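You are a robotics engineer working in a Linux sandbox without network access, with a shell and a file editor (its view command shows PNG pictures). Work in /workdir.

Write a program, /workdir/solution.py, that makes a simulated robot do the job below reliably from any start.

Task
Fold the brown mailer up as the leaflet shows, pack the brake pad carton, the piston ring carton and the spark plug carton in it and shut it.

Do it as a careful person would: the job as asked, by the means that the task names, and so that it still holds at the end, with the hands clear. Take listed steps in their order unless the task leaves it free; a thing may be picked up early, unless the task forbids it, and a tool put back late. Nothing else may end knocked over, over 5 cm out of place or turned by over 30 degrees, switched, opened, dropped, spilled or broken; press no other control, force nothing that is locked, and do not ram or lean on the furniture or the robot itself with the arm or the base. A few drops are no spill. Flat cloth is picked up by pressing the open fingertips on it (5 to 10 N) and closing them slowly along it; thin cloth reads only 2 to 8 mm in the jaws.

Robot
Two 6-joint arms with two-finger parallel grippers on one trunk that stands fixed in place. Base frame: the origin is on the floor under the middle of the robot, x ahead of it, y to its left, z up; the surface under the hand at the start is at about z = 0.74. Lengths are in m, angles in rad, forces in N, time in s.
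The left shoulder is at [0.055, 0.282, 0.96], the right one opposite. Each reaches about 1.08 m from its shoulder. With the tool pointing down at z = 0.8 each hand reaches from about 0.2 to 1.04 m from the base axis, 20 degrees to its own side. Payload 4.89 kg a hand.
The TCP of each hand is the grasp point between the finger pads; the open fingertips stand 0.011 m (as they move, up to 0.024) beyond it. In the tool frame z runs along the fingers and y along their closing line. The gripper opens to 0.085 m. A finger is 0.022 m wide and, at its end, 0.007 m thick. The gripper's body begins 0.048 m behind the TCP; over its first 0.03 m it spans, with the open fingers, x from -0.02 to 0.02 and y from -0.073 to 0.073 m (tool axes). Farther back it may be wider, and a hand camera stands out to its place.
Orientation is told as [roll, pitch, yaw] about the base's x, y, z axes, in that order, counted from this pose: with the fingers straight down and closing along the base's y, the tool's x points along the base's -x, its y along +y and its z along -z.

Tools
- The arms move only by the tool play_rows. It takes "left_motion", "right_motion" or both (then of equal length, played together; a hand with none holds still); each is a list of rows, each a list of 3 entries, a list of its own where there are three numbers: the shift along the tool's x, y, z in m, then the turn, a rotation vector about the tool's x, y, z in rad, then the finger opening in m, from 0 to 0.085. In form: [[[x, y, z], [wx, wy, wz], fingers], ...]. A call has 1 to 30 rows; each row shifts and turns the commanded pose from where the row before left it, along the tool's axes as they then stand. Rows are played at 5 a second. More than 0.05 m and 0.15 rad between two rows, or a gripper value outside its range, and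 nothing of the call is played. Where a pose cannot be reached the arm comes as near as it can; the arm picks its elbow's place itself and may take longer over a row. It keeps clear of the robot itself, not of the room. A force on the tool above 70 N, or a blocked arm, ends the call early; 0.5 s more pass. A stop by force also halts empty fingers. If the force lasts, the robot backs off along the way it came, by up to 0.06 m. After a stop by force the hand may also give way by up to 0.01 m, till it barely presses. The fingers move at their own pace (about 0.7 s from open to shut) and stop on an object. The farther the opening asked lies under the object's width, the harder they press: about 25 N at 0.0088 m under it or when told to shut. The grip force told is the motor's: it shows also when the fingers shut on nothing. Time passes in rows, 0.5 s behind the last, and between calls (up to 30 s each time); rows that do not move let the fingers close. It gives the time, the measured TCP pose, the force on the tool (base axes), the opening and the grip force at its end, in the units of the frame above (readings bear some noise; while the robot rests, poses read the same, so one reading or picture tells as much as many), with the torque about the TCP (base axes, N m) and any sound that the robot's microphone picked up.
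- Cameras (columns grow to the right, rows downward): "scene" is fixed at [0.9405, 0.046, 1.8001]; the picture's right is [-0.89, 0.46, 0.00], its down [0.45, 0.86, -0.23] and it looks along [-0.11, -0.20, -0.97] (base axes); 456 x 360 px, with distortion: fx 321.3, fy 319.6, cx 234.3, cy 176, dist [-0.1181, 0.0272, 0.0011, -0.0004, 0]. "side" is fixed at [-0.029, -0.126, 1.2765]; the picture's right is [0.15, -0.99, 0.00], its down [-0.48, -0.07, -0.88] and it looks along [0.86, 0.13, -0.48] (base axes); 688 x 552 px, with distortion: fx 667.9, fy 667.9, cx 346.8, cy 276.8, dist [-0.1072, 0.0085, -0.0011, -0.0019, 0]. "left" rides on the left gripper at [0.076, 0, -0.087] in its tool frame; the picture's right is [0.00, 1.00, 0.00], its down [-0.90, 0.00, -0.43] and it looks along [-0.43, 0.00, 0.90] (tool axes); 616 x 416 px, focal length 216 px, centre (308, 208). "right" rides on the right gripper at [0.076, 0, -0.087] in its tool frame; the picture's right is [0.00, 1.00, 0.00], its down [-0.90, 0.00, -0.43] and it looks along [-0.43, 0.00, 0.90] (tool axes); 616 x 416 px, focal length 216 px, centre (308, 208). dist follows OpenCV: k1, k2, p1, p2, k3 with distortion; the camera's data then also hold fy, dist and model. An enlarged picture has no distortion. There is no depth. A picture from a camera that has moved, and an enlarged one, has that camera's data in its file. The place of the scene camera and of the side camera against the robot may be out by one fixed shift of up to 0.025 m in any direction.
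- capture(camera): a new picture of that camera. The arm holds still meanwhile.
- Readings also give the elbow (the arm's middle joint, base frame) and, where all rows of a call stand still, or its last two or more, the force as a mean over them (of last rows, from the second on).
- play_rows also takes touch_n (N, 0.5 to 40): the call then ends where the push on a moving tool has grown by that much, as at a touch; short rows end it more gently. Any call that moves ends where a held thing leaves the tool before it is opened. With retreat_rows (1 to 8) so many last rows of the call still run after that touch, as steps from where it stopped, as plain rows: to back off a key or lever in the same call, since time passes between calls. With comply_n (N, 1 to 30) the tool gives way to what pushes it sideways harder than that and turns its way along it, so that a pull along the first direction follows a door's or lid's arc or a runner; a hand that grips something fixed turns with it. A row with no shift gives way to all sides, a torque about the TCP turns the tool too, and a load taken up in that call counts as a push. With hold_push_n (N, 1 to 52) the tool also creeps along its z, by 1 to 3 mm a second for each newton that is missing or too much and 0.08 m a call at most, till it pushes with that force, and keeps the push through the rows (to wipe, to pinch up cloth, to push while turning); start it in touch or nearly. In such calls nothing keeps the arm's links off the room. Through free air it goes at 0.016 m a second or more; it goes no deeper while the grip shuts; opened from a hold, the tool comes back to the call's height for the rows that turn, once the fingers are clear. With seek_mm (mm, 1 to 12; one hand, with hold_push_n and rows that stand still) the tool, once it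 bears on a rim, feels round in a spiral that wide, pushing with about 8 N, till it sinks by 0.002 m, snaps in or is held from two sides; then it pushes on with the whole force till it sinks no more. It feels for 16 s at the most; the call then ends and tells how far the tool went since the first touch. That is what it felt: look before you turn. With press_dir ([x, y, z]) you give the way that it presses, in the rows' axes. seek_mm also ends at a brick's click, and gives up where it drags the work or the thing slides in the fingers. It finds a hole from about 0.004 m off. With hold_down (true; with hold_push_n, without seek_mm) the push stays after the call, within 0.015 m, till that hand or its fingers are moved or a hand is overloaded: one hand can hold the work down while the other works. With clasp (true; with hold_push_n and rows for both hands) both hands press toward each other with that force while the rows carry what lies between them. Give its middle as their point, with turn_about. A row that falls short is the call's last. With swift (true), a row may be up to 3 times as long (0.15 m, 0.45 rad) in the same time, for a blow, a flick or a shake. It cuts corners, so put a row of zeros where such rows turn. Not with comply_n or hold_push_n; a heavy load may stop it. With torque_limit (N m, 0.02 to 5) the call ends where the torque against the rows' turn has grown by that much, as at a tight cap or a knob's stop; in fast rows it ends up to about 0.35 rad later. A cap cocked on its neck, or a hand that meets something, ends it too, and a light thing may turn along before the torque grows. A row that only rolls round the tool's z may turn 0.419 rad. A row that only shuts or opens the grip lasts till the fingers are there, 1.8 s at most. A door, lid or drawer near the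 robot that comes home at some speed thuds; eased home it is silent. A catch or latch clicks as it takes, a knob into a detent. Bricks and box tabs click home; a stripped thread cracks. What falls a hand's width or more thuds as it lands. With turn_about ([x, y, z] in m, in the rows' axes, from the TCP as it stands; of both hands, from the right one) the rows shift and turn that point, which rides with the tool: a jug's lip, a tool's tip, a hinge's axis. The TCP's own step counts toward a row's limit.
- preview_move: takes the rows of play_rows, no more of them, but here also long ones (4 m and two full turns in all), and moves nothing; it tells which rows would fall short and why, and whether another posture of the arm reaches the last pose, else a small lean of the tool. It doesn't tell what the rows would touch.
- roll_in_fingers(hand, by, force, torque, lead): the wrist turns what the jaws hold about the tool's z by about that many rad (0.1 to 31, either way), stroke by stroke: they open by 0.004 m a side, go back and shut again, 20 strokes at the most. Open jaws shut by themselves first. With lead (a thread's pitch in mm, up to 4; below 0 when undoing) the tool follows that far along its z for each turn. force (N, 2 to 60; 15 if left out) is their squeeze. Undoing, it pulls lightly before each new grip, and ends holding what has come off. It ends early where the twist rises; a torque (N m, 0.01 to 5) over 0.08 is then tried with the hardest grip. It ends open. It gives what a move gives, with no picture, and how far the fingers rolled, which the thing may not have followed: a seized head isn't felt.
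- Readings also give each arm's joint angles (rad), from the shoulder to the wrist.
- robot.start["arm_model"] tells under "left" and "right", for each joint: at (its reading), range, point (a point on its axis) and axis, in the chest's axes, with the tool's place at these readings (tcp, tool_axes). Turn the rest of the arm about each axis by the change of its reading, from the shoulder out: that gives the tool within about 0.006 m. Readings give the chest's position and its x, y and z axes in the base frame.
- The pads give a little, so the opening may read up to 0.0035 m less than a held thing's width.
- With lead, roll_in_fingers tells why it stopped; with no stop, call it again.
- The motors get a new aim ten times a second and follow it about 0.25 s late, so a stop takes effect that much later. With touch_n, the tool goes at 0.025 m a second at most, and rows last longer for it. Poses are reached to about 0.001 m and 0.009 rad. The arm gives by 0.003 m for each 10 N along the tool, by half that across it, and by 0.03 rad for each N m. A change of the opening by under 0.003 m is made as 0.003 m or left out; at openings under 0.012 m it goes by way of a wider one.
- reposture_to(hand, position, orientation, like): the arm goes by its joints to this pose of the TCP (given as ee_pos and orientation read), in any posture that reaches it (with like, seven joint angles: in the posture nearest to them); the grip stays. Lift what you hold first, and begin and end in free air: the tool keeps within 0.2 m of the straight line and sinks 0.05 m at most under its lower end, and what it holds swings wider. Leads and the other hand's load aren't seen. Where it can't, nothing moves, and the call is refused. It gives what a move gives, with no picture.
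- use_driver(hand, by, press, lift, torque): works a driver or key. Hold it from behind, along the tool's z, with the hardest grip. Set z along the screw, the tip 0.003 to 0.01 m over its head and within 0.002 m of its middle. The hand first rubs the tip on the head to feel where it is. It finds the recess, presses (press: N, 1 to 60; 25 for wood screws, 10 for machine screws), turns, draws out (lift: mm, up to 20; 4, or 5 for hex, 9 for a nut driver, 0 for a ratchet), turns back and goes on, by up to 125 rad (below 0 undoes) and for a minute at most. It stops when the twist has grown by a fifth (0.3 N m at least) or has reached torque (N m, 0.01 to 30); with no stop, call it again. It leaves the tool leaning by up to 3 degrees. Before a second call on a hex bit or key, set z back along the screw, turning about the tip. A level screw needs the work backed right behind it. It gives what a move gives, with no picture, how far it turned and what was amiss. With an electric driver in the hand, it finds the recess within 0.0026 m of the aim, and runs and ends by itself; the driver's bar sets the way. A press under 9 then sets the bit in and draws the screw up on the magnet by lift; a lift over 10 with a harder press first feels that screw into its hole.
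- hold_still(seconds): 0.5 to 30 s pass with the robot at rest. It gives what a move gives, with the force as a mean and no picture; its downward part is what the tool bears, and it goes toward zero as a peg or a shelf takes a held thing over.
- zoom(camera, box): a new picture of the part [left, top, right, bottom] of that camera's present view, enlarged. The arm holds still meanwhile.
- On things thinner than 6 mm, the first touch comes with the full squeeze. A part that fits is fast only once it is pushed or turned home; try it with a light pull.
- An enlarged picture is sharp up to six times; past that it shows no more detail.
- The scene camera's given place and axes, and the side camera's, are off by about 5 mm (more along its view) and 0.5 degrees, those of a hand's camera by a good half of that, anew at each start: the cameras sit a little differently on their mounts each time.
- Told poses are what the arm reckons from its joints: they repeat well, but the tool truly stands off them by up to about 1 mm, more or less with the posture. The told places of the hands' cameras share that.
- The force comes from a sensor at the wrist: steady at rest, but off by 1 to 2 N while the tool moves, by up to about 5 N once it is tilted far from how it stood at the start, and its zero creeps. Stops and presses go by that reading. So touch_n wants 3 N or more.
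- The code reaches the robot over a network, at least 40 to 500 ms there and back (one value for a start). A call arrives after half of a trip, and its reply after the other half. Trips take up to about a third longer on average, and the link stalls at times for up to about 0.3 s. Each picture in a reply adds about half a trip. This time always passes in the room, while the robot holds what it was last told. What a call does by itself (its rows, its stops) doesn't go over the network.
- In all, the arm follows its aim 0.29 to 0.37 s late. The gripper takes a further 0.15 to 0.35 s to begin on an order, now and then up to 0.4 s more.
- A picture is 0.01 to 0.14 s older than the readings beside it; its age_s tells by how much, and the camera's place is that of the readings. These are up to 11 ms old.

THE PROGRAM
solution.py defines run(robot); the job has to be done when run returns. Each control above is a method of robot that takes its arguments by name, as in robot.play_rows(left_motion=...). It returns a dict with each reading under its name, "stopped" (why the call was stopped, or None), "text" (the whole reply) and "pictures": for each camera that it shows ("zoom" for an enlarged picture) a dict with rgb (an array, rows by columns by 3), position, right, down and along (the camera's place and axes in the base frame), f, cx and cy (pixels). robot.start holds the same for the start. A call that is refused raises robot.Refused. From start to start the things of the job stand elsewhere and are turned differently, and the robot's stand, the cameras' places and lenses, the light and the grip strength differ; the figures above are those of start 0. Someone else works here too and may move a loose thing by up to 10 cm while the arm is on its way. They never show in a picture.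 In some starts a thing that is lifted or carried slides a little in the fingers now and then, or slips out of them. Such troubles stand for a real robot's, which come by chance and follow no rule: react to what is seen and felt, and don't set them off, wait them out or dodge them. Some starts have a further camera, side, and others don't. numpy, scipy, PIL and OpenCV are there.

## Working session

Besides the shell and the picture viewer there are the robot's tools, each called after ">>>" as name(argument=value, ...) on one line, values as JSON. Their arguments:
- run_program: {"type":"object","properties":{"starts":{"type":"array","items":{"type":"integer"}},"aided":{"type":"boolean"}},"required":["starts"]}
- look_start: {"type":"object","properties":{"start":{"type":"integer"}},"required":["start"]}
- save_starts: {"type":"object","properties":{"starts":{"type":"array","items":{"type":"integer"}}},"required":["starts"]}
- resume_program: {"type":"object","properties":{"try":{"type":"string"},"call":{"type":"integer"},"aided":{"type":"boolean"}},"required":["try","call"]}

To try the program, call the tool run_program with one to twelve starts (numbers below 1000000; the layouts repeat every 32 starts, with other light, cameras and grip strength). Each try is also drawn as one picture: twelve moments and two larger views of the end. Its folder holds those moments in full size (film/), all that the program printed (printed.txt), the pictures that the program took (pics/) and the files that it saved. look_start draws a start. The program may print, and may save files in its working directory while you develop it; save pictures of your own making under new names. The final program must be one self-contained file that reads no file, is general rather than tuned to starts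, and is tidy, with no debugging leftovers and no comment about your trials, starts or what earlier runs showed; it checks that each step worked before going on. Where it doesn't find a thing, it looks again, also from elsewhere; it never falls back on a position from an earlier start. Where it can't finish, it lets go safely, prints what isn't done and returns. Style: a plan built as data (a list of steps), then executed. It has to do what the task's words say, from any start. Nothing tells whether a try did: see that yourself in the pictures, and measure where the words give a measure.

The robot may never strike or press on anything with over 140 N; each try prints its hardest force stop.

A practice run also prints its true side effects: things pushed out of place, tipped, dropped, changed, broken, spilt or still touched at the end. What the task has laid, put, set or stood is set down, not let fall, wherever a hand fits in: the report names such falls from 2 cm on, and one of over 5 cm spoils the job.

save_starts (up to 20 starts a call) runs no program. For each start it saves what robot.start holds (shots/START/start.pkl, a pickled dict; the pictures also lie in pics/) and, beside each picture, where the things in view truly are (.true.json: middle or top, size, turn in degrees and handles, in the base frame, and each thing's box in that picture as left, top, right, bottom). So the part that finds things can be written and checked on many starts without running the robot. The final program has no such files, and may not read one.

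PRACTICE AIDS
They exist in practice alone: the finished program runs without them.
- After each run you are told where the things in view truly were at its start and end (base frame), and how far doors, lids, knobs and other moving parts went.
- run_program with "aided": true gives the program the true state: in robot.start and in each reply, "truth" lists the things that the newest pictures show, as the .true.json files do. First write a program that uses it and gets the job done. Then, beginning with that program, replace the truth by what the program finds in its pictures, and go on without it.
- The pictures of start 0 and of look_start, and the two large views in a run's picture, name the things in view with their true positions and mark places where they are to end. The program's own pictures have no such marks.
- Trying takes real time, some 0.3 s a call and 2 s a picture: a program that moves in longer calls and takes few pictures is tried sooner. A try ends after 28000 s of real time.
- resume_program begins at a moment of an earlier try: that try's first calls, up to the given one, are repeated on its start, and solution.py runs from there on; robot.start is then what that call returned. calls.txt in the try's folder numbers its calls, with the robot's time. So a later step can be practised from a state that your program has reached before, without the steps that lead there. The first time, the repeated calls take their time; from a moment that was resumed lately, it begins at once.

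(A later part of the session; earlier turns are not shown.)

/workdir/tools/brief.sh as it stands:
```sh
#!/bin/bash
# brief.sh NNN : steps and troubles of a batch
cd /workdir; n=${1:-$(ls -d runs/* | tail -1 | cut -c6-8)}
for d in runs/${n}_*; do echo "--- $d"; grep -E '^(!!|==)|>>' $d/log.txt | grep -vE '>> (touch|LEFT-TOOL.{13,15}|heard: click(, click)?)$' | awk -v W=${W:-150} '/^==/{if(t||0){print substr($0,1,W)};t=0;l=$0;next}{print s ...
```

>>> run_program(starts=[30,2,21,12], aided=true)

```text
start 30: the program ran to its end; ended at 248 s after 118 calls; force stops 0; side effects: mailer front is still touched; picture: runs/057_start30/film.png
truly, at the start (base frame, m): brown mailer middle [0.77, -0.094, 0.742], turned -52.0 degrees; brake pad carton middle [0.623, 0.278, 0.751], turned -91.0 degrees; brown mailer inside top [0.773, -0.092, 0.743], turned -52.0 degrees; piston ring carton middle [0.845, 0.239, 0.749], turned -5.0 degrees; spark plug carton middle [1.026, -0.235, 0.752], turned -133.0 degrees; brown mailer front wall middle [0.703, -0.146, 0.741], turned to 0.0 degrees (shut 90.0, open 0.0); brown mailer left front ear middle [0.63, -0.05, 0.742], turned to 0.0 degrees (shut 90.0, open 0.0); brown mailer right front ear middle [0.777, -0.241, 0.741], turned to -0.0 degrees (shut 90.0, open 0.0); brown mailer left inner wall middle [0.658, 0.052, 0.742], turned to 0.0 degrees (shut 90.0, open 0.0); brown mailer left wall top middle [0.676, 0.029, 0.742], turned to -0.0 degrees (shut 90.0, open 0.0); brown mailer left outer wall middle [0.694, 0.005, 0.742], turned to 0.0 degrees (shut 90.0, open 0.0); brown mailer right outer wall middle [0.846, -0.193, 0.742], turned to 0.0 degrees (shut 90.0, open 0.0); brown mailer left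 back ear middle [0.763, 0.053, 0.742], turned to 0.0 degrees (shut 90.0, open 0.0); brown mailer right wall top middle [0.865, -0.217, 0.742], turned to -0.0 degrees (shut 90.0, open 0.0); brown mailer right inner wall middle [0.882, -0.24, 0.742], turned to -0.0 degrees (shut 90.0, open 0.0); brown mailer left lid wing middle [0.841, 0.094, 0.742], turned to 0.0 degrees (shut 90.0, open 0.0)
truly, at the end (base frame, m): brown mailer middle [0.619, -0.017, 0.756], turned -46.0 degrees; brake pad carton middle [0.663, 0.371, 0.751], turned 45.0 degrees; brown mailer inside top [0.622, -0.014, 0.757], turned -46.0 degrees; piston ring carton middle [0.838, 0.3, 0.749], turned 45.0 degrees; spark plug carton middle [1.026, -0.235, 0.752], turned -133.0 degrees; brown mailer right front ear middle [0.664, -0.113, 0.768], turned to 84.7 degrees (shut 90.0, open 0.0); brown mailer front wall middle [0.578, -0.061, 0.782], turned to 87.9 degrees (shut 90.0, open 0.0); brown mailer left inner wall middle [0.492, 0.114, 0.782], turned to 0.0 degrees (shut 90.0, open 0.0); brown mailer right outer wall middle [0.705, -0.106, 0.742], turned to 7.7 degrees (shut 90.0, open 0.0); brown mailer right back ear middle [0.714, -0.065, 0.769], turned to 84.2 degrees (shut 90.0, open 0.0); brown mailer left wall top middle [0.512, 0.093, 0.778], turned to 0.0 degrees (shut 90.0, open 0.0); brown mailer right wall top middle [0.726, -0.128, 0.742], turned to -0.0 degrees (shut 90.0, open 0.0); brown mailer back wall middle [0.665, 0.023, 0.782], turned to 86.1 degrees (shut 90.0, open 0.0); brown mailer left outer wall middle [0.533, 0.072, 0.773], turned to 0.0 degrees (shut 90.0, open 0.0); brown mailer right inner wall middle [0.746, -0.149, 0.742], turned to 0.5 degrees (shut 90.0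, open 0.0); brown mailer left front ear middle [0.531, 0.025, 0.795], turned to 87.8 degrees (shut 90.0, open 0.0)
truly, parts that move: brown mailer front wall turns from 90 (shut) to 0 (open) degrees: 0 at the start, -3 to 134.8 on the way, 87.9 at the end; brown mailer left front ear turns from 90 (shut) to 0 (open) degrees: 0 at the start, -1.2 to 171 on the way, 87.8 at the end; brown mailer right front ear turns from 90 (shut) to 0 (open) degrees: -0 at the start, -1.2 to 165.2 on the way, 84.7 at the end; brown mailer left inner wall turns from 90 (shut) to 0 (open) degrees: 0 at the start, 0 to 0 on the way, 0 at the end; brown mailer left wall top turns from 90 (shut) to 0 (open) degrees: -0 at the start, -0 to -0 on the way, 0 at the end; brown mailer left outer wall turns from 90 (shut) to 0 (open) degrees: 0 at the start, 0 to 0.1 on the way, 0 at the end; brown mailer right outer wall turns from 90 (shut) to 0 (open) degrees: 0 at the start, 0 to 7.7 on the way, 7.7 at the end; brown mailer left back ear turns from 90 (shut) to 0 (open) degrees: 0 at the start, -69.6 to 163.8 on the way, 84.5 at the end
Stopped: a pose is out of reach.
Not done: roll the left wall over and lock it; roll the right wall over and lock it; pack the piston ring carton; pack the brake pad carton; pack the spark plug carton; fold the lid's right wing; fold the lid's left wing; fold the tuck flap; shut the lid.

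start 2: the program ran to its end; ended at 614 s after 296 calls; force stops 0; side effects: none; picture: runs/057_start2/film.png
truly, at the start (base frame, m): brown mailer middle [0.774, -0.047, 0.741], turned 58.0 degrees; brake pad carton middle [0.746, 0.231, 0.751], turned -40.0 degrees; brown mailer inside top [0.771, -0.045, 0.743], turned 58.0 degrees; piston ring carton middle [0.534, 0.241, 0.749], turned 158.0 degrees; spark plug carton middle [0.956, -0.286, 0.752], turned 110.0 degrees; brown mailer tuck flap middle [0.563, 0.087, 0.741], turned to -0.0 degrees (shut 90.0, open 0.0); brown mailer left inner wall middle [0.675, -0.203, 0.741], turned to 0.0 degrees (shut 90.0, open 0.0); brown mailer right lid wing middle [0.686, 0.134, 0.741], turned to 0.0 degrees (shut 90.0, open 0.0); brown mailer lid middle [0.631, 0.044, 0.741], turned to -0.0 degrees (shut 90.0, open 0.0); brown mailer left wall top middle [0.691, -0.178, 0.741], turned to 0.0 degrees (shut 90.0, open 0.0); brown mailer left back ear middle [0.638, -0.104, 0.741], turned to 0.0 degrees (shut 90.0, open 0.0); brown mailer left outer wall middle [0.707, -0.153, 0.741], turned to -0.0 degrees (shut 90.0, open 0.0); brown mailer left lid wing middle [0.572, -0.045, 0.741], turned to 0.0 degrees (shut 90.0, open 0.0); brown mailer left front ear middle [0.78, -0.194, 0.741], turned to -0.0 degrees (shut 90.0, open 0.0); brown mailer right back ear middle [0.768, 0.1, 0.741], turned to 0.0 degrees (shut 90.0, open 0.0); brown mailer back wall middle [0.702, -0.001, 0.741], turned to -0.0 degrees (shut 90.0, open 0.0)
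truly, at the end (base frame, m): brown mailer middle [0.616, -0.08, 0.741], turned -44.0 degrees; brake pad carton middle [0.578, -0.038, 0.754], turned 45.0 degrees; brown mailer inside top [0.619, -0.077, 0.743], turned -44.0 degrees; piston ring carton middle [0.653, -0.113, 0.752], turned 136.0 degrees; spark plug carton middle [0.616, -0.077, 0.755], turned -134.0 degrees; brown mailer right wall top middle [0.684, -0.146, 0.795], turned to 89.1 degrees (shut 90.0, open 0.0); brown mailer left wall top middle [0.548, -0.014, 0.794], turned to 91.1 degrees (shut 90.0, open 0.0); brown mailer right back ear middle [0.707, -0.123, 0.766], turned to 89.5 degrees (shut 90.0, open 0.0); brown mailer left back ear middle [0.57, 0.01, 0.766], turned to 89.5 degrees (shut 90.0, open 0.0); brown mailer right outer wall middle [0.687, -0.148, 0.768], turned to 89.5 degrees (shut 90.0, open 0.0); brown mailer left outer wall middle [0.545, -0.011, 0.768], turned to 89.5 degrees (shut 90.0, open 0.0); brown mailer right inner wall middle [0.682, -0.143, 0.769], turned to 90.1 degrees (shut 90.0, open 0.0); brown mailer left inner wall middle [0.55, -0.016, 0.768], turned to 88.1 degrees (shut 90.0, open 0.0); brown mailer right lid wing middle [0.677, -0.14, 0.773], turned to 93.7 degrees (shut 90.0, open 0.0); brown mailer left lid wing middle [0.553, -0.02, 0.773], turned to 90.4 degrees (shut 90.0, open 0.0); brown mailer right front ear middle [0.661, -0.17, 0.767], turned to 89.5 degrees (shut 90.0, open 0.0)
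truly, parts that move: brown mailer tuck flap turns from 90 (shut) to 0 (open) degrees: -0 at the start, -0.3 to 115 on the way, 88.6 at the end; brown mailer left inner wall turns from 90 (shut) to 0 (open) degrees: 0 at the start, 0 to 108.1 on the way, 88.1 at the end; brown mailer right lid wing turns from 90 (shut) to 0 (open) degrees: 0 at the start, 0 to 172 on the way, 93.7 at the end; brown mailer lid turns from 90 (shut) to 0 (open) degrees: -0 at the start, -7.4 to 90.9 on the way, 90.9 at the end; brown mailer left wall top turns from 90 (shut) to 0 (open) degrees: 0 at the start, 0 to 96.7 on the way, 91.1 at the end; brown mailer left back ear turns from 90 (shut) to 0 (open) degrees: 0 at the start, -57.4 to 163.1 on the way, 89.5 at the end; brown mailer left outer wall turns from 90 (shut) to 0 (open) degrees: -0 at the start, -0 to 90.5 on the way, 89.5 at the end; brown mailer left lid wing turns from 90 (shut) to 0 (open) degrees: 0 at the start, -0.2 to 172 on the way, 90.4 at the end
The mailer is folded, packed and shut.

start 21: the program ran to its end; ended at 597 s after 310 calls; force stops 0; side effects: none; picture: runs/057_start21/film.png
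truly, at the start (base frame, m): brown mailer middle [0.704, -0.081, 0.741], turned -171.0 degrees; brake pad carton middle [0.618, 0.107, 0.751], turned -77.0 degrees; brown mailer inside top [0.705, -0.084, 0.743], turned -171.0 degrees; piston ring carton middle [0.783, 0.128, 0.749], turned 159.0 degrees; spark plug carton middle [0.963, -0.275, 0.752], turned -162.0 degrees; brown mailer right lid wing middle [0.628, -0.267, 0.741], turned to 0.0 degrees (shut 90.0, open 0.0); brown mailer right back ear middle [0.599, -0.183, 0.741], turned to 0.0 degrees (shut 90.0, open 0.0); brown mailer lid middle [0.732, -0.248, 0.741], turned to -0.0 degrees (shut 90.0, open 0.0); brown mailer tuck flap middle [0.745, -0.327, 0.741], turned to -0.0 degrees (shut 90.0, open 0.0); brown mailer right wall top middle [0.552, -0.106, 0.741], turned to 0.0 degrees (shut 90.0, open 0.0); brown mailer back wall middle [0.718, -0.165, 0.741], turned to -0.0 degrees (shut 90.0, open 0.0); brown mailer right inner wall middle [0.523, -0.111, 0.741], turned to 0.0 degrees (shut 90.0, open 0.0); brown mailer right outer wall middle [0.581, -0.101, 0.741], turned to -0.0 degrees (shut 90.0, open 0.0); brown mailer front wall middle [0.69, 0.004, 0.741], turned to 0.0 degrees (shut 90.0, open 0.0); brown mailer left lid wing middle [0.837, -0.232, 0.741], turned to 0.0 degrees (shut 90.0, open 0.0); brown mailer left front ear middle [0.81, 0.022, 0.741], turned to -0.0 degrees (shut 90.0, open 0.0)
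truly, at the end (base frame, m): brown mailer middle [0.607, -0.154, 0.741], turned -44.0 degrees; brake pad carton middle [0.572, -0.113, 0.754], turned 46.0 degrees; brown mailer inside top [0.609, -0.151, 0.743], turned -44.0 degrees; piston ring carton middle [0.647, -0.183, 0.752], turned -128.0 degrees; spark plug carton middle [0.607, -0.151, 0.755], turned -134.0 degrees; brown mailer right wall top middle [0.675, -0.22, 0.794], turned to 92.2 degrees (shut 90.0, open 0.0); brown mailer left wall top middle [0.538, -0.087, 0.794], turned to 91.2 degrees (shut 90.0, open 0.0); brown mailer right back ear middle [0.698, -0.196, 0.766], turned to 89.5 degrees (shut 90.0, open 0.0); brown mailer left back ear middle [0.561, -0.064, 0.766], turned to 89.5 degrees (shut 90.0, open 0.0); brown mailer left outer wall middle [0.536, -0.085, 0.768], turned to 89.5 degrees (shut 90.0, open 0.0); brown mailer right outer wall middle [0.678, -0.222, 0.768], turned to 89.5 degrees (shut 90.0, open 0.0); brown mailer left inner wall middle [0.541, -0.09, 0.768], turned to 88.1 degrees (shut 90.0, open 0.0); brown mailer right inner wall middle [0.673, -0.217, 0.768], turned to 87.0 degrees (shut 90.0, open 0.0); brown mailer right lid wing middle [0.669, -0.214, 0.773], turned to 90.0 degrees (shut 90.0, open 0.0); brown mailer left lid wing middle [0.544, -0.093, 0.773], turned to 89.7 degrees (shut 90.0, open 0.0); brown mailer left front ear middle [0.515, -0.112, 0.767], turned to 89.5 degrees (shut 90.0, open 0.0)
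truly, parts that move: brown mailer right lid wing turns from 90 (shut) to 0 (open) degrees: 0 at the start, -0.1 to 172 on the way, 90 at the end; brown mailer right back ear turns from 90 (shut) to 0 (open) degrees: 0 at the start, -68.2 to 162.3 on the way, 89.5 at the end; brown mailer lid turns from 90 (shut) to 0 (open) degrees: -0 at the start, -5.9 to 91.1 on the way, 91 at the end; brown mailer tuck flap turns from 90 (shut) to 0 (open) degrees: -0 at the start, -0.6 to 113.4 on the way, 88.5 at the end; brown mailer right wall top turns from 90 (shut) to 0 (open) degrees: 0 at the start, -0.6 to 98.9 on the way, 92.2 at the end; brown mailer back wall turns from 90 (shut) to 0 (open) degrees: -0 at the start, -0.2 to 160.6 on the way, 91.2 at the end; brown mailer right inner wall turns from 90 (shut) to 0 (open) degrees: 0 at the start, 0 to 108.9 on the way, 87 at the end; brown mailer right outer wall turns from 90 (shut) to 0 (open) degrees: -0 at the start, -0 to 90.5 on the way, 89.5 at the end
The mailer is folded, packed and shut.

start 12: the program ran to its end; ended at 630 s after 258 calls; force stops 0; side effects: none; picture: runs/057_start12/film.png
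truly, at the start (base frame, m): brown mailer middle [0.7, -0.034, 0.741], turned -51.0 degrees; brake pad carton middle [0.682, 0.283, 0.751], turned -120.0 degrees; brown mailer inside top [0.703, -0.031, 0.743], turned -51.0 degrees; piston ring carton middle [0.588, 0.215, 0.749], turned 156.0 degrees; spark plug carton middle [0.975, -0.295, 0.752], turned -44.0 degrees; brown mailer right front ear middle [0.711, -0.181, 0.741], turned to -0.0 degrees (shut 90.0, open 0.0); brown mailer right outer wall middle [0.779, -0.131, 0.741], turned to -0.0 degrees (shut 90.0, open 0.0); brown mailer right wall top middle [0.798, -0.154, 0.741], turned to 0.0 degrees (shut 90.0, open 0.0); brown mailer right inner wall middle [0.817, -0.176, 0.741], turned to 0.0 degrees (shut 90.0, open 0.0); brown mailer front wall middle [0.634, -0.088, 0.741], turned to 0.0 degrees (shut 90.0, open 0.0); brown mailer left back ear middle [0.689, 0.113, 0.741], turned to 0.0 degrees (shut 90.0, open 0.0); brown mailer left inner wall middle [0.584, 0.109, 0.741], turned to 0.0 degrees (shut 90.0, open 0.0); brown mailer left lid wing middle [0.765, 0.157, 0.741], turned to 0.0 degrees (shut 90.0, open 0.0); brown mailer left wall top middle [0.602, 0.086, 0.741], turned to 0.0 degrees (shut 90.0, open 0.0); brown mailer right back ear middle [0.842, -0.074, 0.741], turned to 0.0 degrees (shut 90.0, open 0.0); brown mailer left outer wall middle [0.621, 0.063, 0.741], turned to -0.0 degrees (shut 90.0, open 0.0)
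truly, at the end (base frame, m): brown mailer middle [0.613, -0.078, 0.741], turned -45.0 degrees; brake pad carton middle [0.579, -0.042, 0.754], turned 46.0 degrees; brown mailer inside top [0.616, -0.075, 0.743], turned -45.0 degrees; piston ring carton middle [0.65, -0.112, 0.752], turned 135.0 degrees; spark plug carton middle [0.614, -0.075, 0.755], turned 46.0 degrees; brown mailer right wall top middle [0.681, -0.145, 0.794], turned to 93.0 degrees (shut 90.0, open 0.0); brown mailer left wall top middle [0.545, -0.011, 0.795], turned to 88.9 degrees (shut 90.0, open 0.0); brown mailer left back ear middle [0.568, 0.012, 0.766], turned to 89.5 degrees (shut 90.0, open 0.0); brown mailer right outer wall middle [0.683, -0.147, 0.768], turned to 89.5 degrees (shut 90.0, open 0.0); brown mailer left outer wall middle [0.543, -0.009, 0.768], turned to 89.5 degrees (shut 90.0, open 0.0); brown mailer right inner wall middle [0.678, -0.142, 0.768], turned to 86.2 degrees (shut 90.0, open 0.0); brown mailer right lid wing middle [0.674, -0.139, 0.773], turned to 92.0 degrees (shut 90.0, open 0.0); brown mailer left inner wall middle [0.548, -0.014, 0.769], turned to 90.4 degrees (shut 90.0, open 0.0); brown mailer left lid wing middle [0.551, -0.018, 0.773], turned to 92.0 degrees (shut 90.0, open 0.0); brown mailer right front ear middle [0.657, -0.169, 0.767], turned to 89.5 degrees (shut 90.0, open 0.0); brown mailer left front ear middle [0.522, -0.035, 0.767], turned to 89.5 degrees (shut 90.0, open 0.0)
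truly, parts that move: brown mailer right front ear turns from 90 (shut) to 0 (open) degrees: -0 at the start, -1.7 to 164.2 on the way, 89.5 at the end; brown mailer right outer wall turns from 90 (shut) to 0 (open) degrees: -0 at the start, -0 to 90.5 on the way, 89.5 at the end; brown mailer right wall top turns from 90 (shut) to 0 (open) degrees: 0 at the start, -0.7 to 99.1 on the way, 93 at the end; brown mailer right inner wall turns from 90 (shut) to 0 (open) degrees: 0 at the start, 0 to 109.3 on the way, 86.2 at the end; brown mailer front wall turns from 90 (shut) to 0 (open) degrees: 0 at the start, -3.3 to 135.2 on the way, 89.1 at the end; brown mailer left back ear turns from 90 (shut) to 0 (open) degrees: 0 at the start, -64.4 to 162.4 on the way, 89.5 at the end; brown mailer left inner wall turns from 90 (shut) to 0 (open) degrees: 0 at the start, 0 to 108.7 on the way, 90.4 at the end; brown mailer left lid wing turns from 90 (shut) to 0 (open) degrees: 0 at the start, 0 to 172 on the way, 92 at the end
The mailer is folded, packed and shut.
```

```bash
cd /workdir && tools/brief.sh
```

```text
--- runs/057_start12
== 15 shut the lid #240-258 t628 F=89 B=91 Lid=91 T=89 LFE=90 RFE=90 LBE=90 RBE=90 LO=90 LT=89 LI=90 RO=90 RT=93 RI=86 LW=92 RW=92 @0,-1,-0
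--- runs/057_start2
!! Trouble the right wing panel does not stand as it should
== 12 fold the lid's right wing #231-254 t521 F=89 B=90 LFE=90 RFE=90 LBE=90 RBE=90 LO=90 LT=91 LI=88 RO=90 RT=89 RI=90 LW=10 RW=94 @-0,-1,-0
== 15 shut the lid #278-296 t613 F=89 B=91 Lid=91 T=89 LFE=90 RFE=90 LBE=90 RBE=90 LO=90 LT=91 LI=88 RO=90 RT=89 RI=90 LW=90 RW=94 @0,-1,-0
--- runs/057_start21
#211 set_down L 0,3,17.8 F0,0,1 g54.8/44N ERR-0,-0,10 | @2,1,-0 tilt1 pis@-0,3,-90z14 tilt1 >> the left forearm leant on something, up to 23 N touch
#212 set_down L -1,2,17.9 F0,0,1 g60.5 | @4,0,-0 pis@-1,2,-90z12 >> the left forearm leant on something, up to 10 N
#213 set_down L -1,3,82.8 F0,0,0 g60.5 ERR-1,-0,-2 |  >> the left forearm leant on something, up to 6 N
== 15 shut the lid #292-310 t597 F=89 B=91 Lid=91 T=88 LFE=90 RFE=90 LBE=90 RBE=90 LO=90 LT=91 LI=88 RO=90 RT=92 RI=87 LW=90 RW=90 @1,0,-0
--- runs/057_start30
#114 get_under_side L -242,0,32.8 F0,-0,0 g0.0 ERR-2,0,23 R 58,-58,21.7 F-0,-0,0 g2.9/30N | RO=8 @2,1,-0z16 tilt8 >> left hand out of reach, approache
!! Trouble a pose is out of reach
#115 let_go L -242,0,32.7 F0,-0,0 g0.0 ERR54,0,-45 |  >> left hand out of reach, approached as far as the arm can: row 1 (row 1: the arm would meet th
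!! Trouble a pose is out of reach
#116 let_go L -242,0,32.7 F0,-0,0 g0.0 ERR54,-0,-45 |  >> left hand out of reach, approached as far as the arm can: row 1 (row 1: the arm would meet t
!! Trouble a pose is out of reach
#117 let_go L -242,0,32.7 F0,-0,0 g0.0 ERR54,0,-45 |  >> left hand out of reach, approached as far as the arm can: row 1 (row 1: the arm would meet th
!! Trouble a pose is out of reach
== 7 roll the left wall over and lock it #107-117 t247 F=88 B=86 LFE=88 RFE=85 LBE=84 RBE=84 RO=8 LW=10 @2,1,-0z16 tilt8
#118 let_go L -242,0,32.7 F0,-0,0 g0.0 ERR54,0,-45 |  >> left hand out of reach, approached as far as the arm can: row 1 (row 1: the arm would meet th
!! Trouble a pose is out of reach
== 7 roll the left wall over and lock it #107-117 t247 F=88 B=86 LFE=88 RFE=85 LBE=84 RBE=84 RO=8 LW=10 @2,1,-0z16 tilt8
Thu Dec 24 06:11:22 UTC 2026
```

```bash
cd /workdir && ls && wc -l src/*.py
```

```text
dev
pics
runs
shots
solution.py
src
start0
tmp
tools
  325 src/a_core.py
  321 src/b_vision.py
  324 src/c_plan.py
  569 src/d_job.py
 1539 total
```

```bash
cd /workdir && cat src/a_core.py
```

```text
"""Folds a flat card mailer into a box, packs three cartons in it and shuts it.

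Lengths are in mm and angles in degrees.

A *spot* is a place and turn in the plane: (x, y, yaw).
The table frame has x along the table's front edge, y across the table and z = 0 on its top.
The mailer frame has its origin under the middle of the mailer's floor and y toward the lid.
A hand *pose* is (x, y, z, azimuth, lean x, lean y, gap): the point between the fingertips,
the side that the hand's camera is on, the hand's lean from upright and the finger opening.
"""
from collections import namedtuple
from contextlib import suppress
from functools import cache, partial
from itertools import product
import re

import cv2
import numpy as np
from scipy.ndimage import uniform_filter1d
from scipy.optimize import least_squares
from scipy.spatial.distance import cdist
from scipy.spatial.transform import Rotation

LEFT, RIGHT = -1, 1
HANDS = {LEFT: "left", RIGHT: "right"}


class Trouble(Exception):
    """A step did not go as it should."""


# --------------------------------------------------------------------------- geometry

def sin(angle):
    return np.sin(np.radians(angle))


def cos(angle):
    return np.cos(np.radians(angle))


def wrap(angle):
    return (angle + 180) % 360 - 180


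def heading(vector):
    return np.degrees(np.arctan2(vector[1], vector[0]))


def rotation(vector):
    return Rotation.from_rotvec(np.radians(vector)).as_matrix()


def place(spot, points):
    """Points given in a spot's frame, in the frame around it."""
    points = np.array(points, float)
    c, s = cos(spot[2]), sin(spot[2])
    points[..., :2] = points[..., :2] @ np.array([[c, s], [-s, c]]) + spot[:2]
    return points


def compose(outer, inner):
    return np.r_[place(outer, inner[:2]), wrap(outer[2] + inner[2])]


def inverse(spot):
    return compose((0, 0, -spot[2]), (-spot[0], -spot[1], 0))


def blend(rows, key):
    """Interpolates a table's other columns at a value of its first one."""
    keys, *columns = np.array(rows, float).T
    return [np.interp(key, keys, column) for column in columns]


def tool_axes(pose):
    return rotation([-pose[5], pose[4], 0]) @ rotation([0, 0, pose[3]]) @ np.diag([1, -1, -1])


def attitude(axes):
    """The azimuth and lean of a hand with these tool axes."""
    back = -axes[:, 2]
    level = max(np.hypot(*back[:2]), 1e-9)
    lean = back[:2] / level * heading([back[2], level])
    return np.r_[heading(rotation([lean[1], -lean[0], 0]) @ axes[:, 0]), lean]


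def hand_pose(point, azimuth, lean=(0, 0), gap=0, part=(0, 0, 0)):
    """The pose that puts a part of the fingertips (given in tool axes) on a point."""
    pose = np.r_[point, azimuth, lean, gap].astype(float)
    pose[:3] -= tool_axes(pose) @ part
    return pose


def pushing(point, direction, azimuth, lean):
    """The pose whose shut fingertips just reach a point when they move in a direction."""
    pose = hand_pose(point, azimuth, lean)
    extent = np.abs(direction @ tool_axes(pose)) @ [11, 6.5, 0]
    return shifted(pose, *(-extent * direction))


def shifted(pose, x=0, y=0, z=0):
    return pose + [x, y, z, 0, 0, 0, 0]


def at_height(pose, z):
    return shifted(pose, z=z - pose[2])


def with_gap(pose, gap):
    return np.r_[pose[:6], gap]


def turned(pose, vector, centre):
    turn = rotation(vector)
    return np.r_[centre + turn @ (pose[:3] - centre), attitude(turn @ tool_axes(pose)), pose[6]]


def place_pose(spot, pose):
    return np.r_[place(spot, pose[:3]), pose[3] + spot[2], place((0, 0, spot[2]), pose[4:6]), pose[6]]


# --------------------------------------------------------------------------- the things

Panel = namedtuple("Panel", "parent hinge axis outline")
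Carton = namedtuple("Carton", "name colour length width height")

BRAKE = Carton("brake pad carton", "red", 84, 52, 22)
PISTON = Carton("piston ring carton", "blue", 56, 56, 18)
SPARK = Carton("spark plug carton", "yellow", 88, 24, 24)
CARTONS = (BRAKE, PISTON, SPARK)
HALF_CARD = 1.5
TABLE = np.array([1100, 550])


def cut_panels():
    """The mailer's panels as they lie in the flat blank, parents first."""
    def whole(half):
        return half + [(-x, y) for x, y in half[::-1]]

    panels = {
        "floor": Panel(None, (0, 0), (1, 0), whole([(98.3, -59), (98.3, 59)])),
        "front": Panel("floor", (0, -59), (-1, 0), whole([(95, -59), (95, -113)])),
        "back": Panel("floor", (0, 59), (1, 0), whole([(95, 59), (95, 112)])),
        "lid": Panel("back", (0, 112), (1, 0), whole([(87, 112), (87, 226.4)])),
        "tuck": Panel("lid", (0, 226.4), (1, 0),
                      whole([(81.5, 226.4), (81.5, 255), (75.6, 269.1), (61.5, 275)])),
    }
    ear = np.array([(95, 62.5), (146, 63), (150, 67), (150, 95), (124, 109.5), (95, 111.5)])
    wing = [(87, 114), (100, 118), (112, 130), (122, 146), (131, 163), (131, 205.5), (87, 221)]
    for side, name in HANDS.items():
        for part, parent, outline in (
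            ("front ear", "front", ear * (1, -1)),
            ("back ear", "back", ear),
            ("wall", "floor", [(98.3, -61), (151.3, -61), (151.3, 61), (98.3, 61)]),
            ("rim", f"{name} wall", [(151.3, -57), (158.1, -57), (158.1, 57), (151.3, 57)]),
            ("lining", f"{name} rim", [(158.1, -57), (210, -54), (210, 54), (158.1, 57)]),
            ("wing", "lid", wing),
        ):
            outline = np.array(outline) * (side, 1)
            panels[f"{name} {part}"] = Panel(parent, outline[0], (0, -side), outline)
    return panels


PANELS = cut_panels()
BLANK = np.array([point for point in product(range(-210, 211, 14), range(-112, 276, 12))
                  if any(cv2.pointPolygonTest(np.float32(panel.outline), point, False) >= 0
                         for panel in PANELS.values())])


def slab(outline, half):
    """The two faces of a flat piece, as an array of face, corner and coordinate."""
    return np.array([np.c_[outline, np.full(len(outline), z)] for z in (-half, half)])


def mailer_shape(folds):
    """The mailer's slabs with its creases bent by the given angles."""
    frames = {None: (np.eye(3), np.array([0, 0, HALF_CARD]))}
    slabs = []
    for name, panel in PANELS.items():
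        axes, origin = frames[panel.parent]
        if folds.get(name):
            bend, hinge = rotation(folds[name] * np.r_[panel.axis, 0]), np.r_[panel.hinge, 0]
            axes, origin = axes @ bend, origin + axes @ (hinge - bend @ hinge)
        frames[name] = axes, origin
        slabs.append(slab(panel.outline, HALF_CARD) @ axes.T + origin)
    return slabs


def carton_shape(carton, ground=0):
    outline = np.array([(1, 1), (-1, 1), (-1, -1), (1, -1)]) * (carton.length, carton.width) / 2
    return [slab(outline, carton.height / 2) + (0, 0, ground + carton.height / 2)]


def rim_points(slabs):
    return np.concatenate([np.linspace(top, np.roll(top, 1, axis=0), 12).reshape(-1, 3) for _, top in slabs])


# --------------------------------------------------------------------------- the hands

ARM_BASE = {side: np.array([60, -420 * side, 960]) for side in HANDS}


def tip_offset(gap):
    """How far the fingertips stand beyond the TCP."""
    return np.interp(gap, [0, 20, 30, 40, 50, 60, 70, 80, 85], [24.3, 23.7, 22.9, 21.7, 20.1, 18.1, 15.7, 12.7, 11])


class Hands:
    """Moves the hands through poses that are given in the frame of a spot on the table."""

    def __init__(self, robot):
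        self.robot, self.reply = robot, robot.start
        self.table, self.table_height = np.zeros(3), 740.0
        self.frame = np.zeros(3)
        self.clicks, self.holding_down = 0, None
        self.squeeze = dict.fromkeys(HANDS, 0)
        self.opening = {side: min(85, self.gap(side)) for side in HANDS}
        self.aim = {side: self.tcp(side) for side in HANDS}

    def gap(self, side):
        return self.reply[f"{HANDS[side]}_finger_gap"] * 1000

    def force(self, side):
        return np.array(self.reply[f"{HANDS[side]}_contact_force"])

    def tcp(self, side):
        turn = Rotation.from_euler("xyz", self.reply[f"{HANDS[side]}_orientation"])
        return np.array(self.reply[f"{HANDS[side]}_ee_pos"]) * 1000, turn.as_matrix() @ np.diag([-1, 1, -1])

    def to_base(self, pose, frame=(0, 0, 0)):
        return shifted(place_pose(compose(self.table, frame), pose), z=self.table_height)

    def base_pose(self, side, measured=False):
        point, axes = self.tcp(side) if measured else self.aim[side]
        gap = self.gap(side) if measured else self.opening[side]
        return np.r_[point + axes[:, 2] * tip_offset(gap), attitude(axes), gap]

    def pose(self, side, measured=False):
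        pose = shifted(self.base_pose(side, measured), z=-self.table_height)
        return place_pose(inverse(compose(self.table, self.frame)), pose)

    @staticmethod
    def unwound(side, pose):
        """A base-frame pose with its azimuth counted the way that the last joint can turn."""
        middle = heading(pose[:3] - 266 * tool_axes(pose)[:, 2] - ARM_BASE[side]) + 180
        return np.r_[pose[:3], middle + wrap(pose[3] - middle), pose[4:]]

    def waypoints(self, paths, step):
        """Cuts paths into steps of one row each. None in a path is a short pause."""
        here = {side: self.unwound(side, self.base_pose(side)) for side in paths}
        steps = []
        for leg in range(max(map(len, paths.values()))):
            there, count = dict(here), 1
            for side, path in paths.items():
                if leg < len(path) and path[leg] is not None:
                    there[side] = self.unwound(side, self.to_base(path[leg], self.frame))
                change = there[side] - here[side]
                turn = max(Rotation.from_matrix(tool_axes(pose).T @ tool_axes(pose + change / 1000)).magnitude()
                           for pose in np.linspace(here[side], there[side], 3)) * 1000
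                way = np.linalg.norm(change[:3])
                tcp_way = way + 25 * turn + abs(tip_offset(there[side][6]) - tip_offset(here[side][6]))
                count = max(count, int(np.ceil(max(way / step, turn / 0.145, tcp_way / 49.5) - 1e-6)))
            steps += [{side: (here[side] + (there[side] - here[side]) * k / count, there[side][6]) for side in paths}
                      for k in range(1, count + 1)]
            here = there
        return steps

    def row(self, side, pose, gap):
        """The row that takes a hand's aim to a base-frame pose."""
        point, axes = self.aim[side]
        shift = axes.T @ (pose[:3] - tool_axes(pose)[:, 2] * tip_offset(pose[6]) - point)
        turn = Rotation.from_matrix(axes.T @ tool_axes(pose)).as_rotvec()
        shift /= max(1, np.linalg.norm(shift) / 49.9)
        turn /= max(1, np.linalg.norm(turn) / 0.1499)
        self.aim[side] = point + axes @ shift, axes @ rotation(np.degrees(turn))
        self.opening[side] = gap
        return [list(shift / 1000), list(turn), max(0.0, gap - self.squeeze[side]) / 1000]

    def move_both(self, paths, step=42, **options):
        """Plays paths, `step` mm a row at most. Tells whether a touch ended them."""
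        steps = self.waypoints(paths, step)
        idle = self.waypoints({side: [None] for side in HANDS if side != self.holding_down}, step)[0]
        while steps:
            rows = {f"{HANDS[side]}_motion": [self.row(side, *each[side]) for each in steps[:30]] for side in steps[0]}
            self.reply = self.robot.play_rows(**rows, **options)
            text = self.reply["text"]
            self.clicks += text.count("click")
            if self.reply["stopped"] or "out of reach" in text:
                self.settle(*HANDS)
            if "out of reach" in text:
                raise Trouble("a pose is out of reach")
            if not self.reply["stopped"]:
                steps = steps[30:]
            elif "left the tool" in text:
                if any(self.squeeze.values()):
                    raise Trouble("a carton slipped from the fingers")
                # Card that slides between the fingers ends a call too. Both hands then take up their aims again.
                row = re.search(r"row (\d+)", text)
                steps = [{**idle, **each} for each in steps[max(1, int(row.group(1)) - 1) if row else 30:]]
            elif "touch_n" in options and "passed its limit" not in text:
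                return True
            else:
                raise Trouble(f"the arm was stopped ({self.reply['stopped']})")
        return False

    def move(self, side, *path, **options):
        return self.move_both({side: path}, **options)

    def settle(self, *sides):
        """Counts further moves from where the hands are. In free air this takes out the arms' sag."""
        self.aim.update({side: self.tcp(side) for side in sides})

    def hold_down(self, side, force):
        """Presses straight down and keeps pressing while the other hand works."""
        down = self.aim[side][1].T @ [0, 0, -1]
        self.move(side, *[None] * 6, hold_push_n=force, hold_down=True, press_dir=list(down))
        self.aim[side], self.holding_down = self.tcp(side), side

    def ease_off(self, side):
        """Ends a hold_down."""
        self.move(side, shifted(self.pose(side), z=20), None, step=10)
        self.aim[side], self.holding_down = self.tcp(side), None
```

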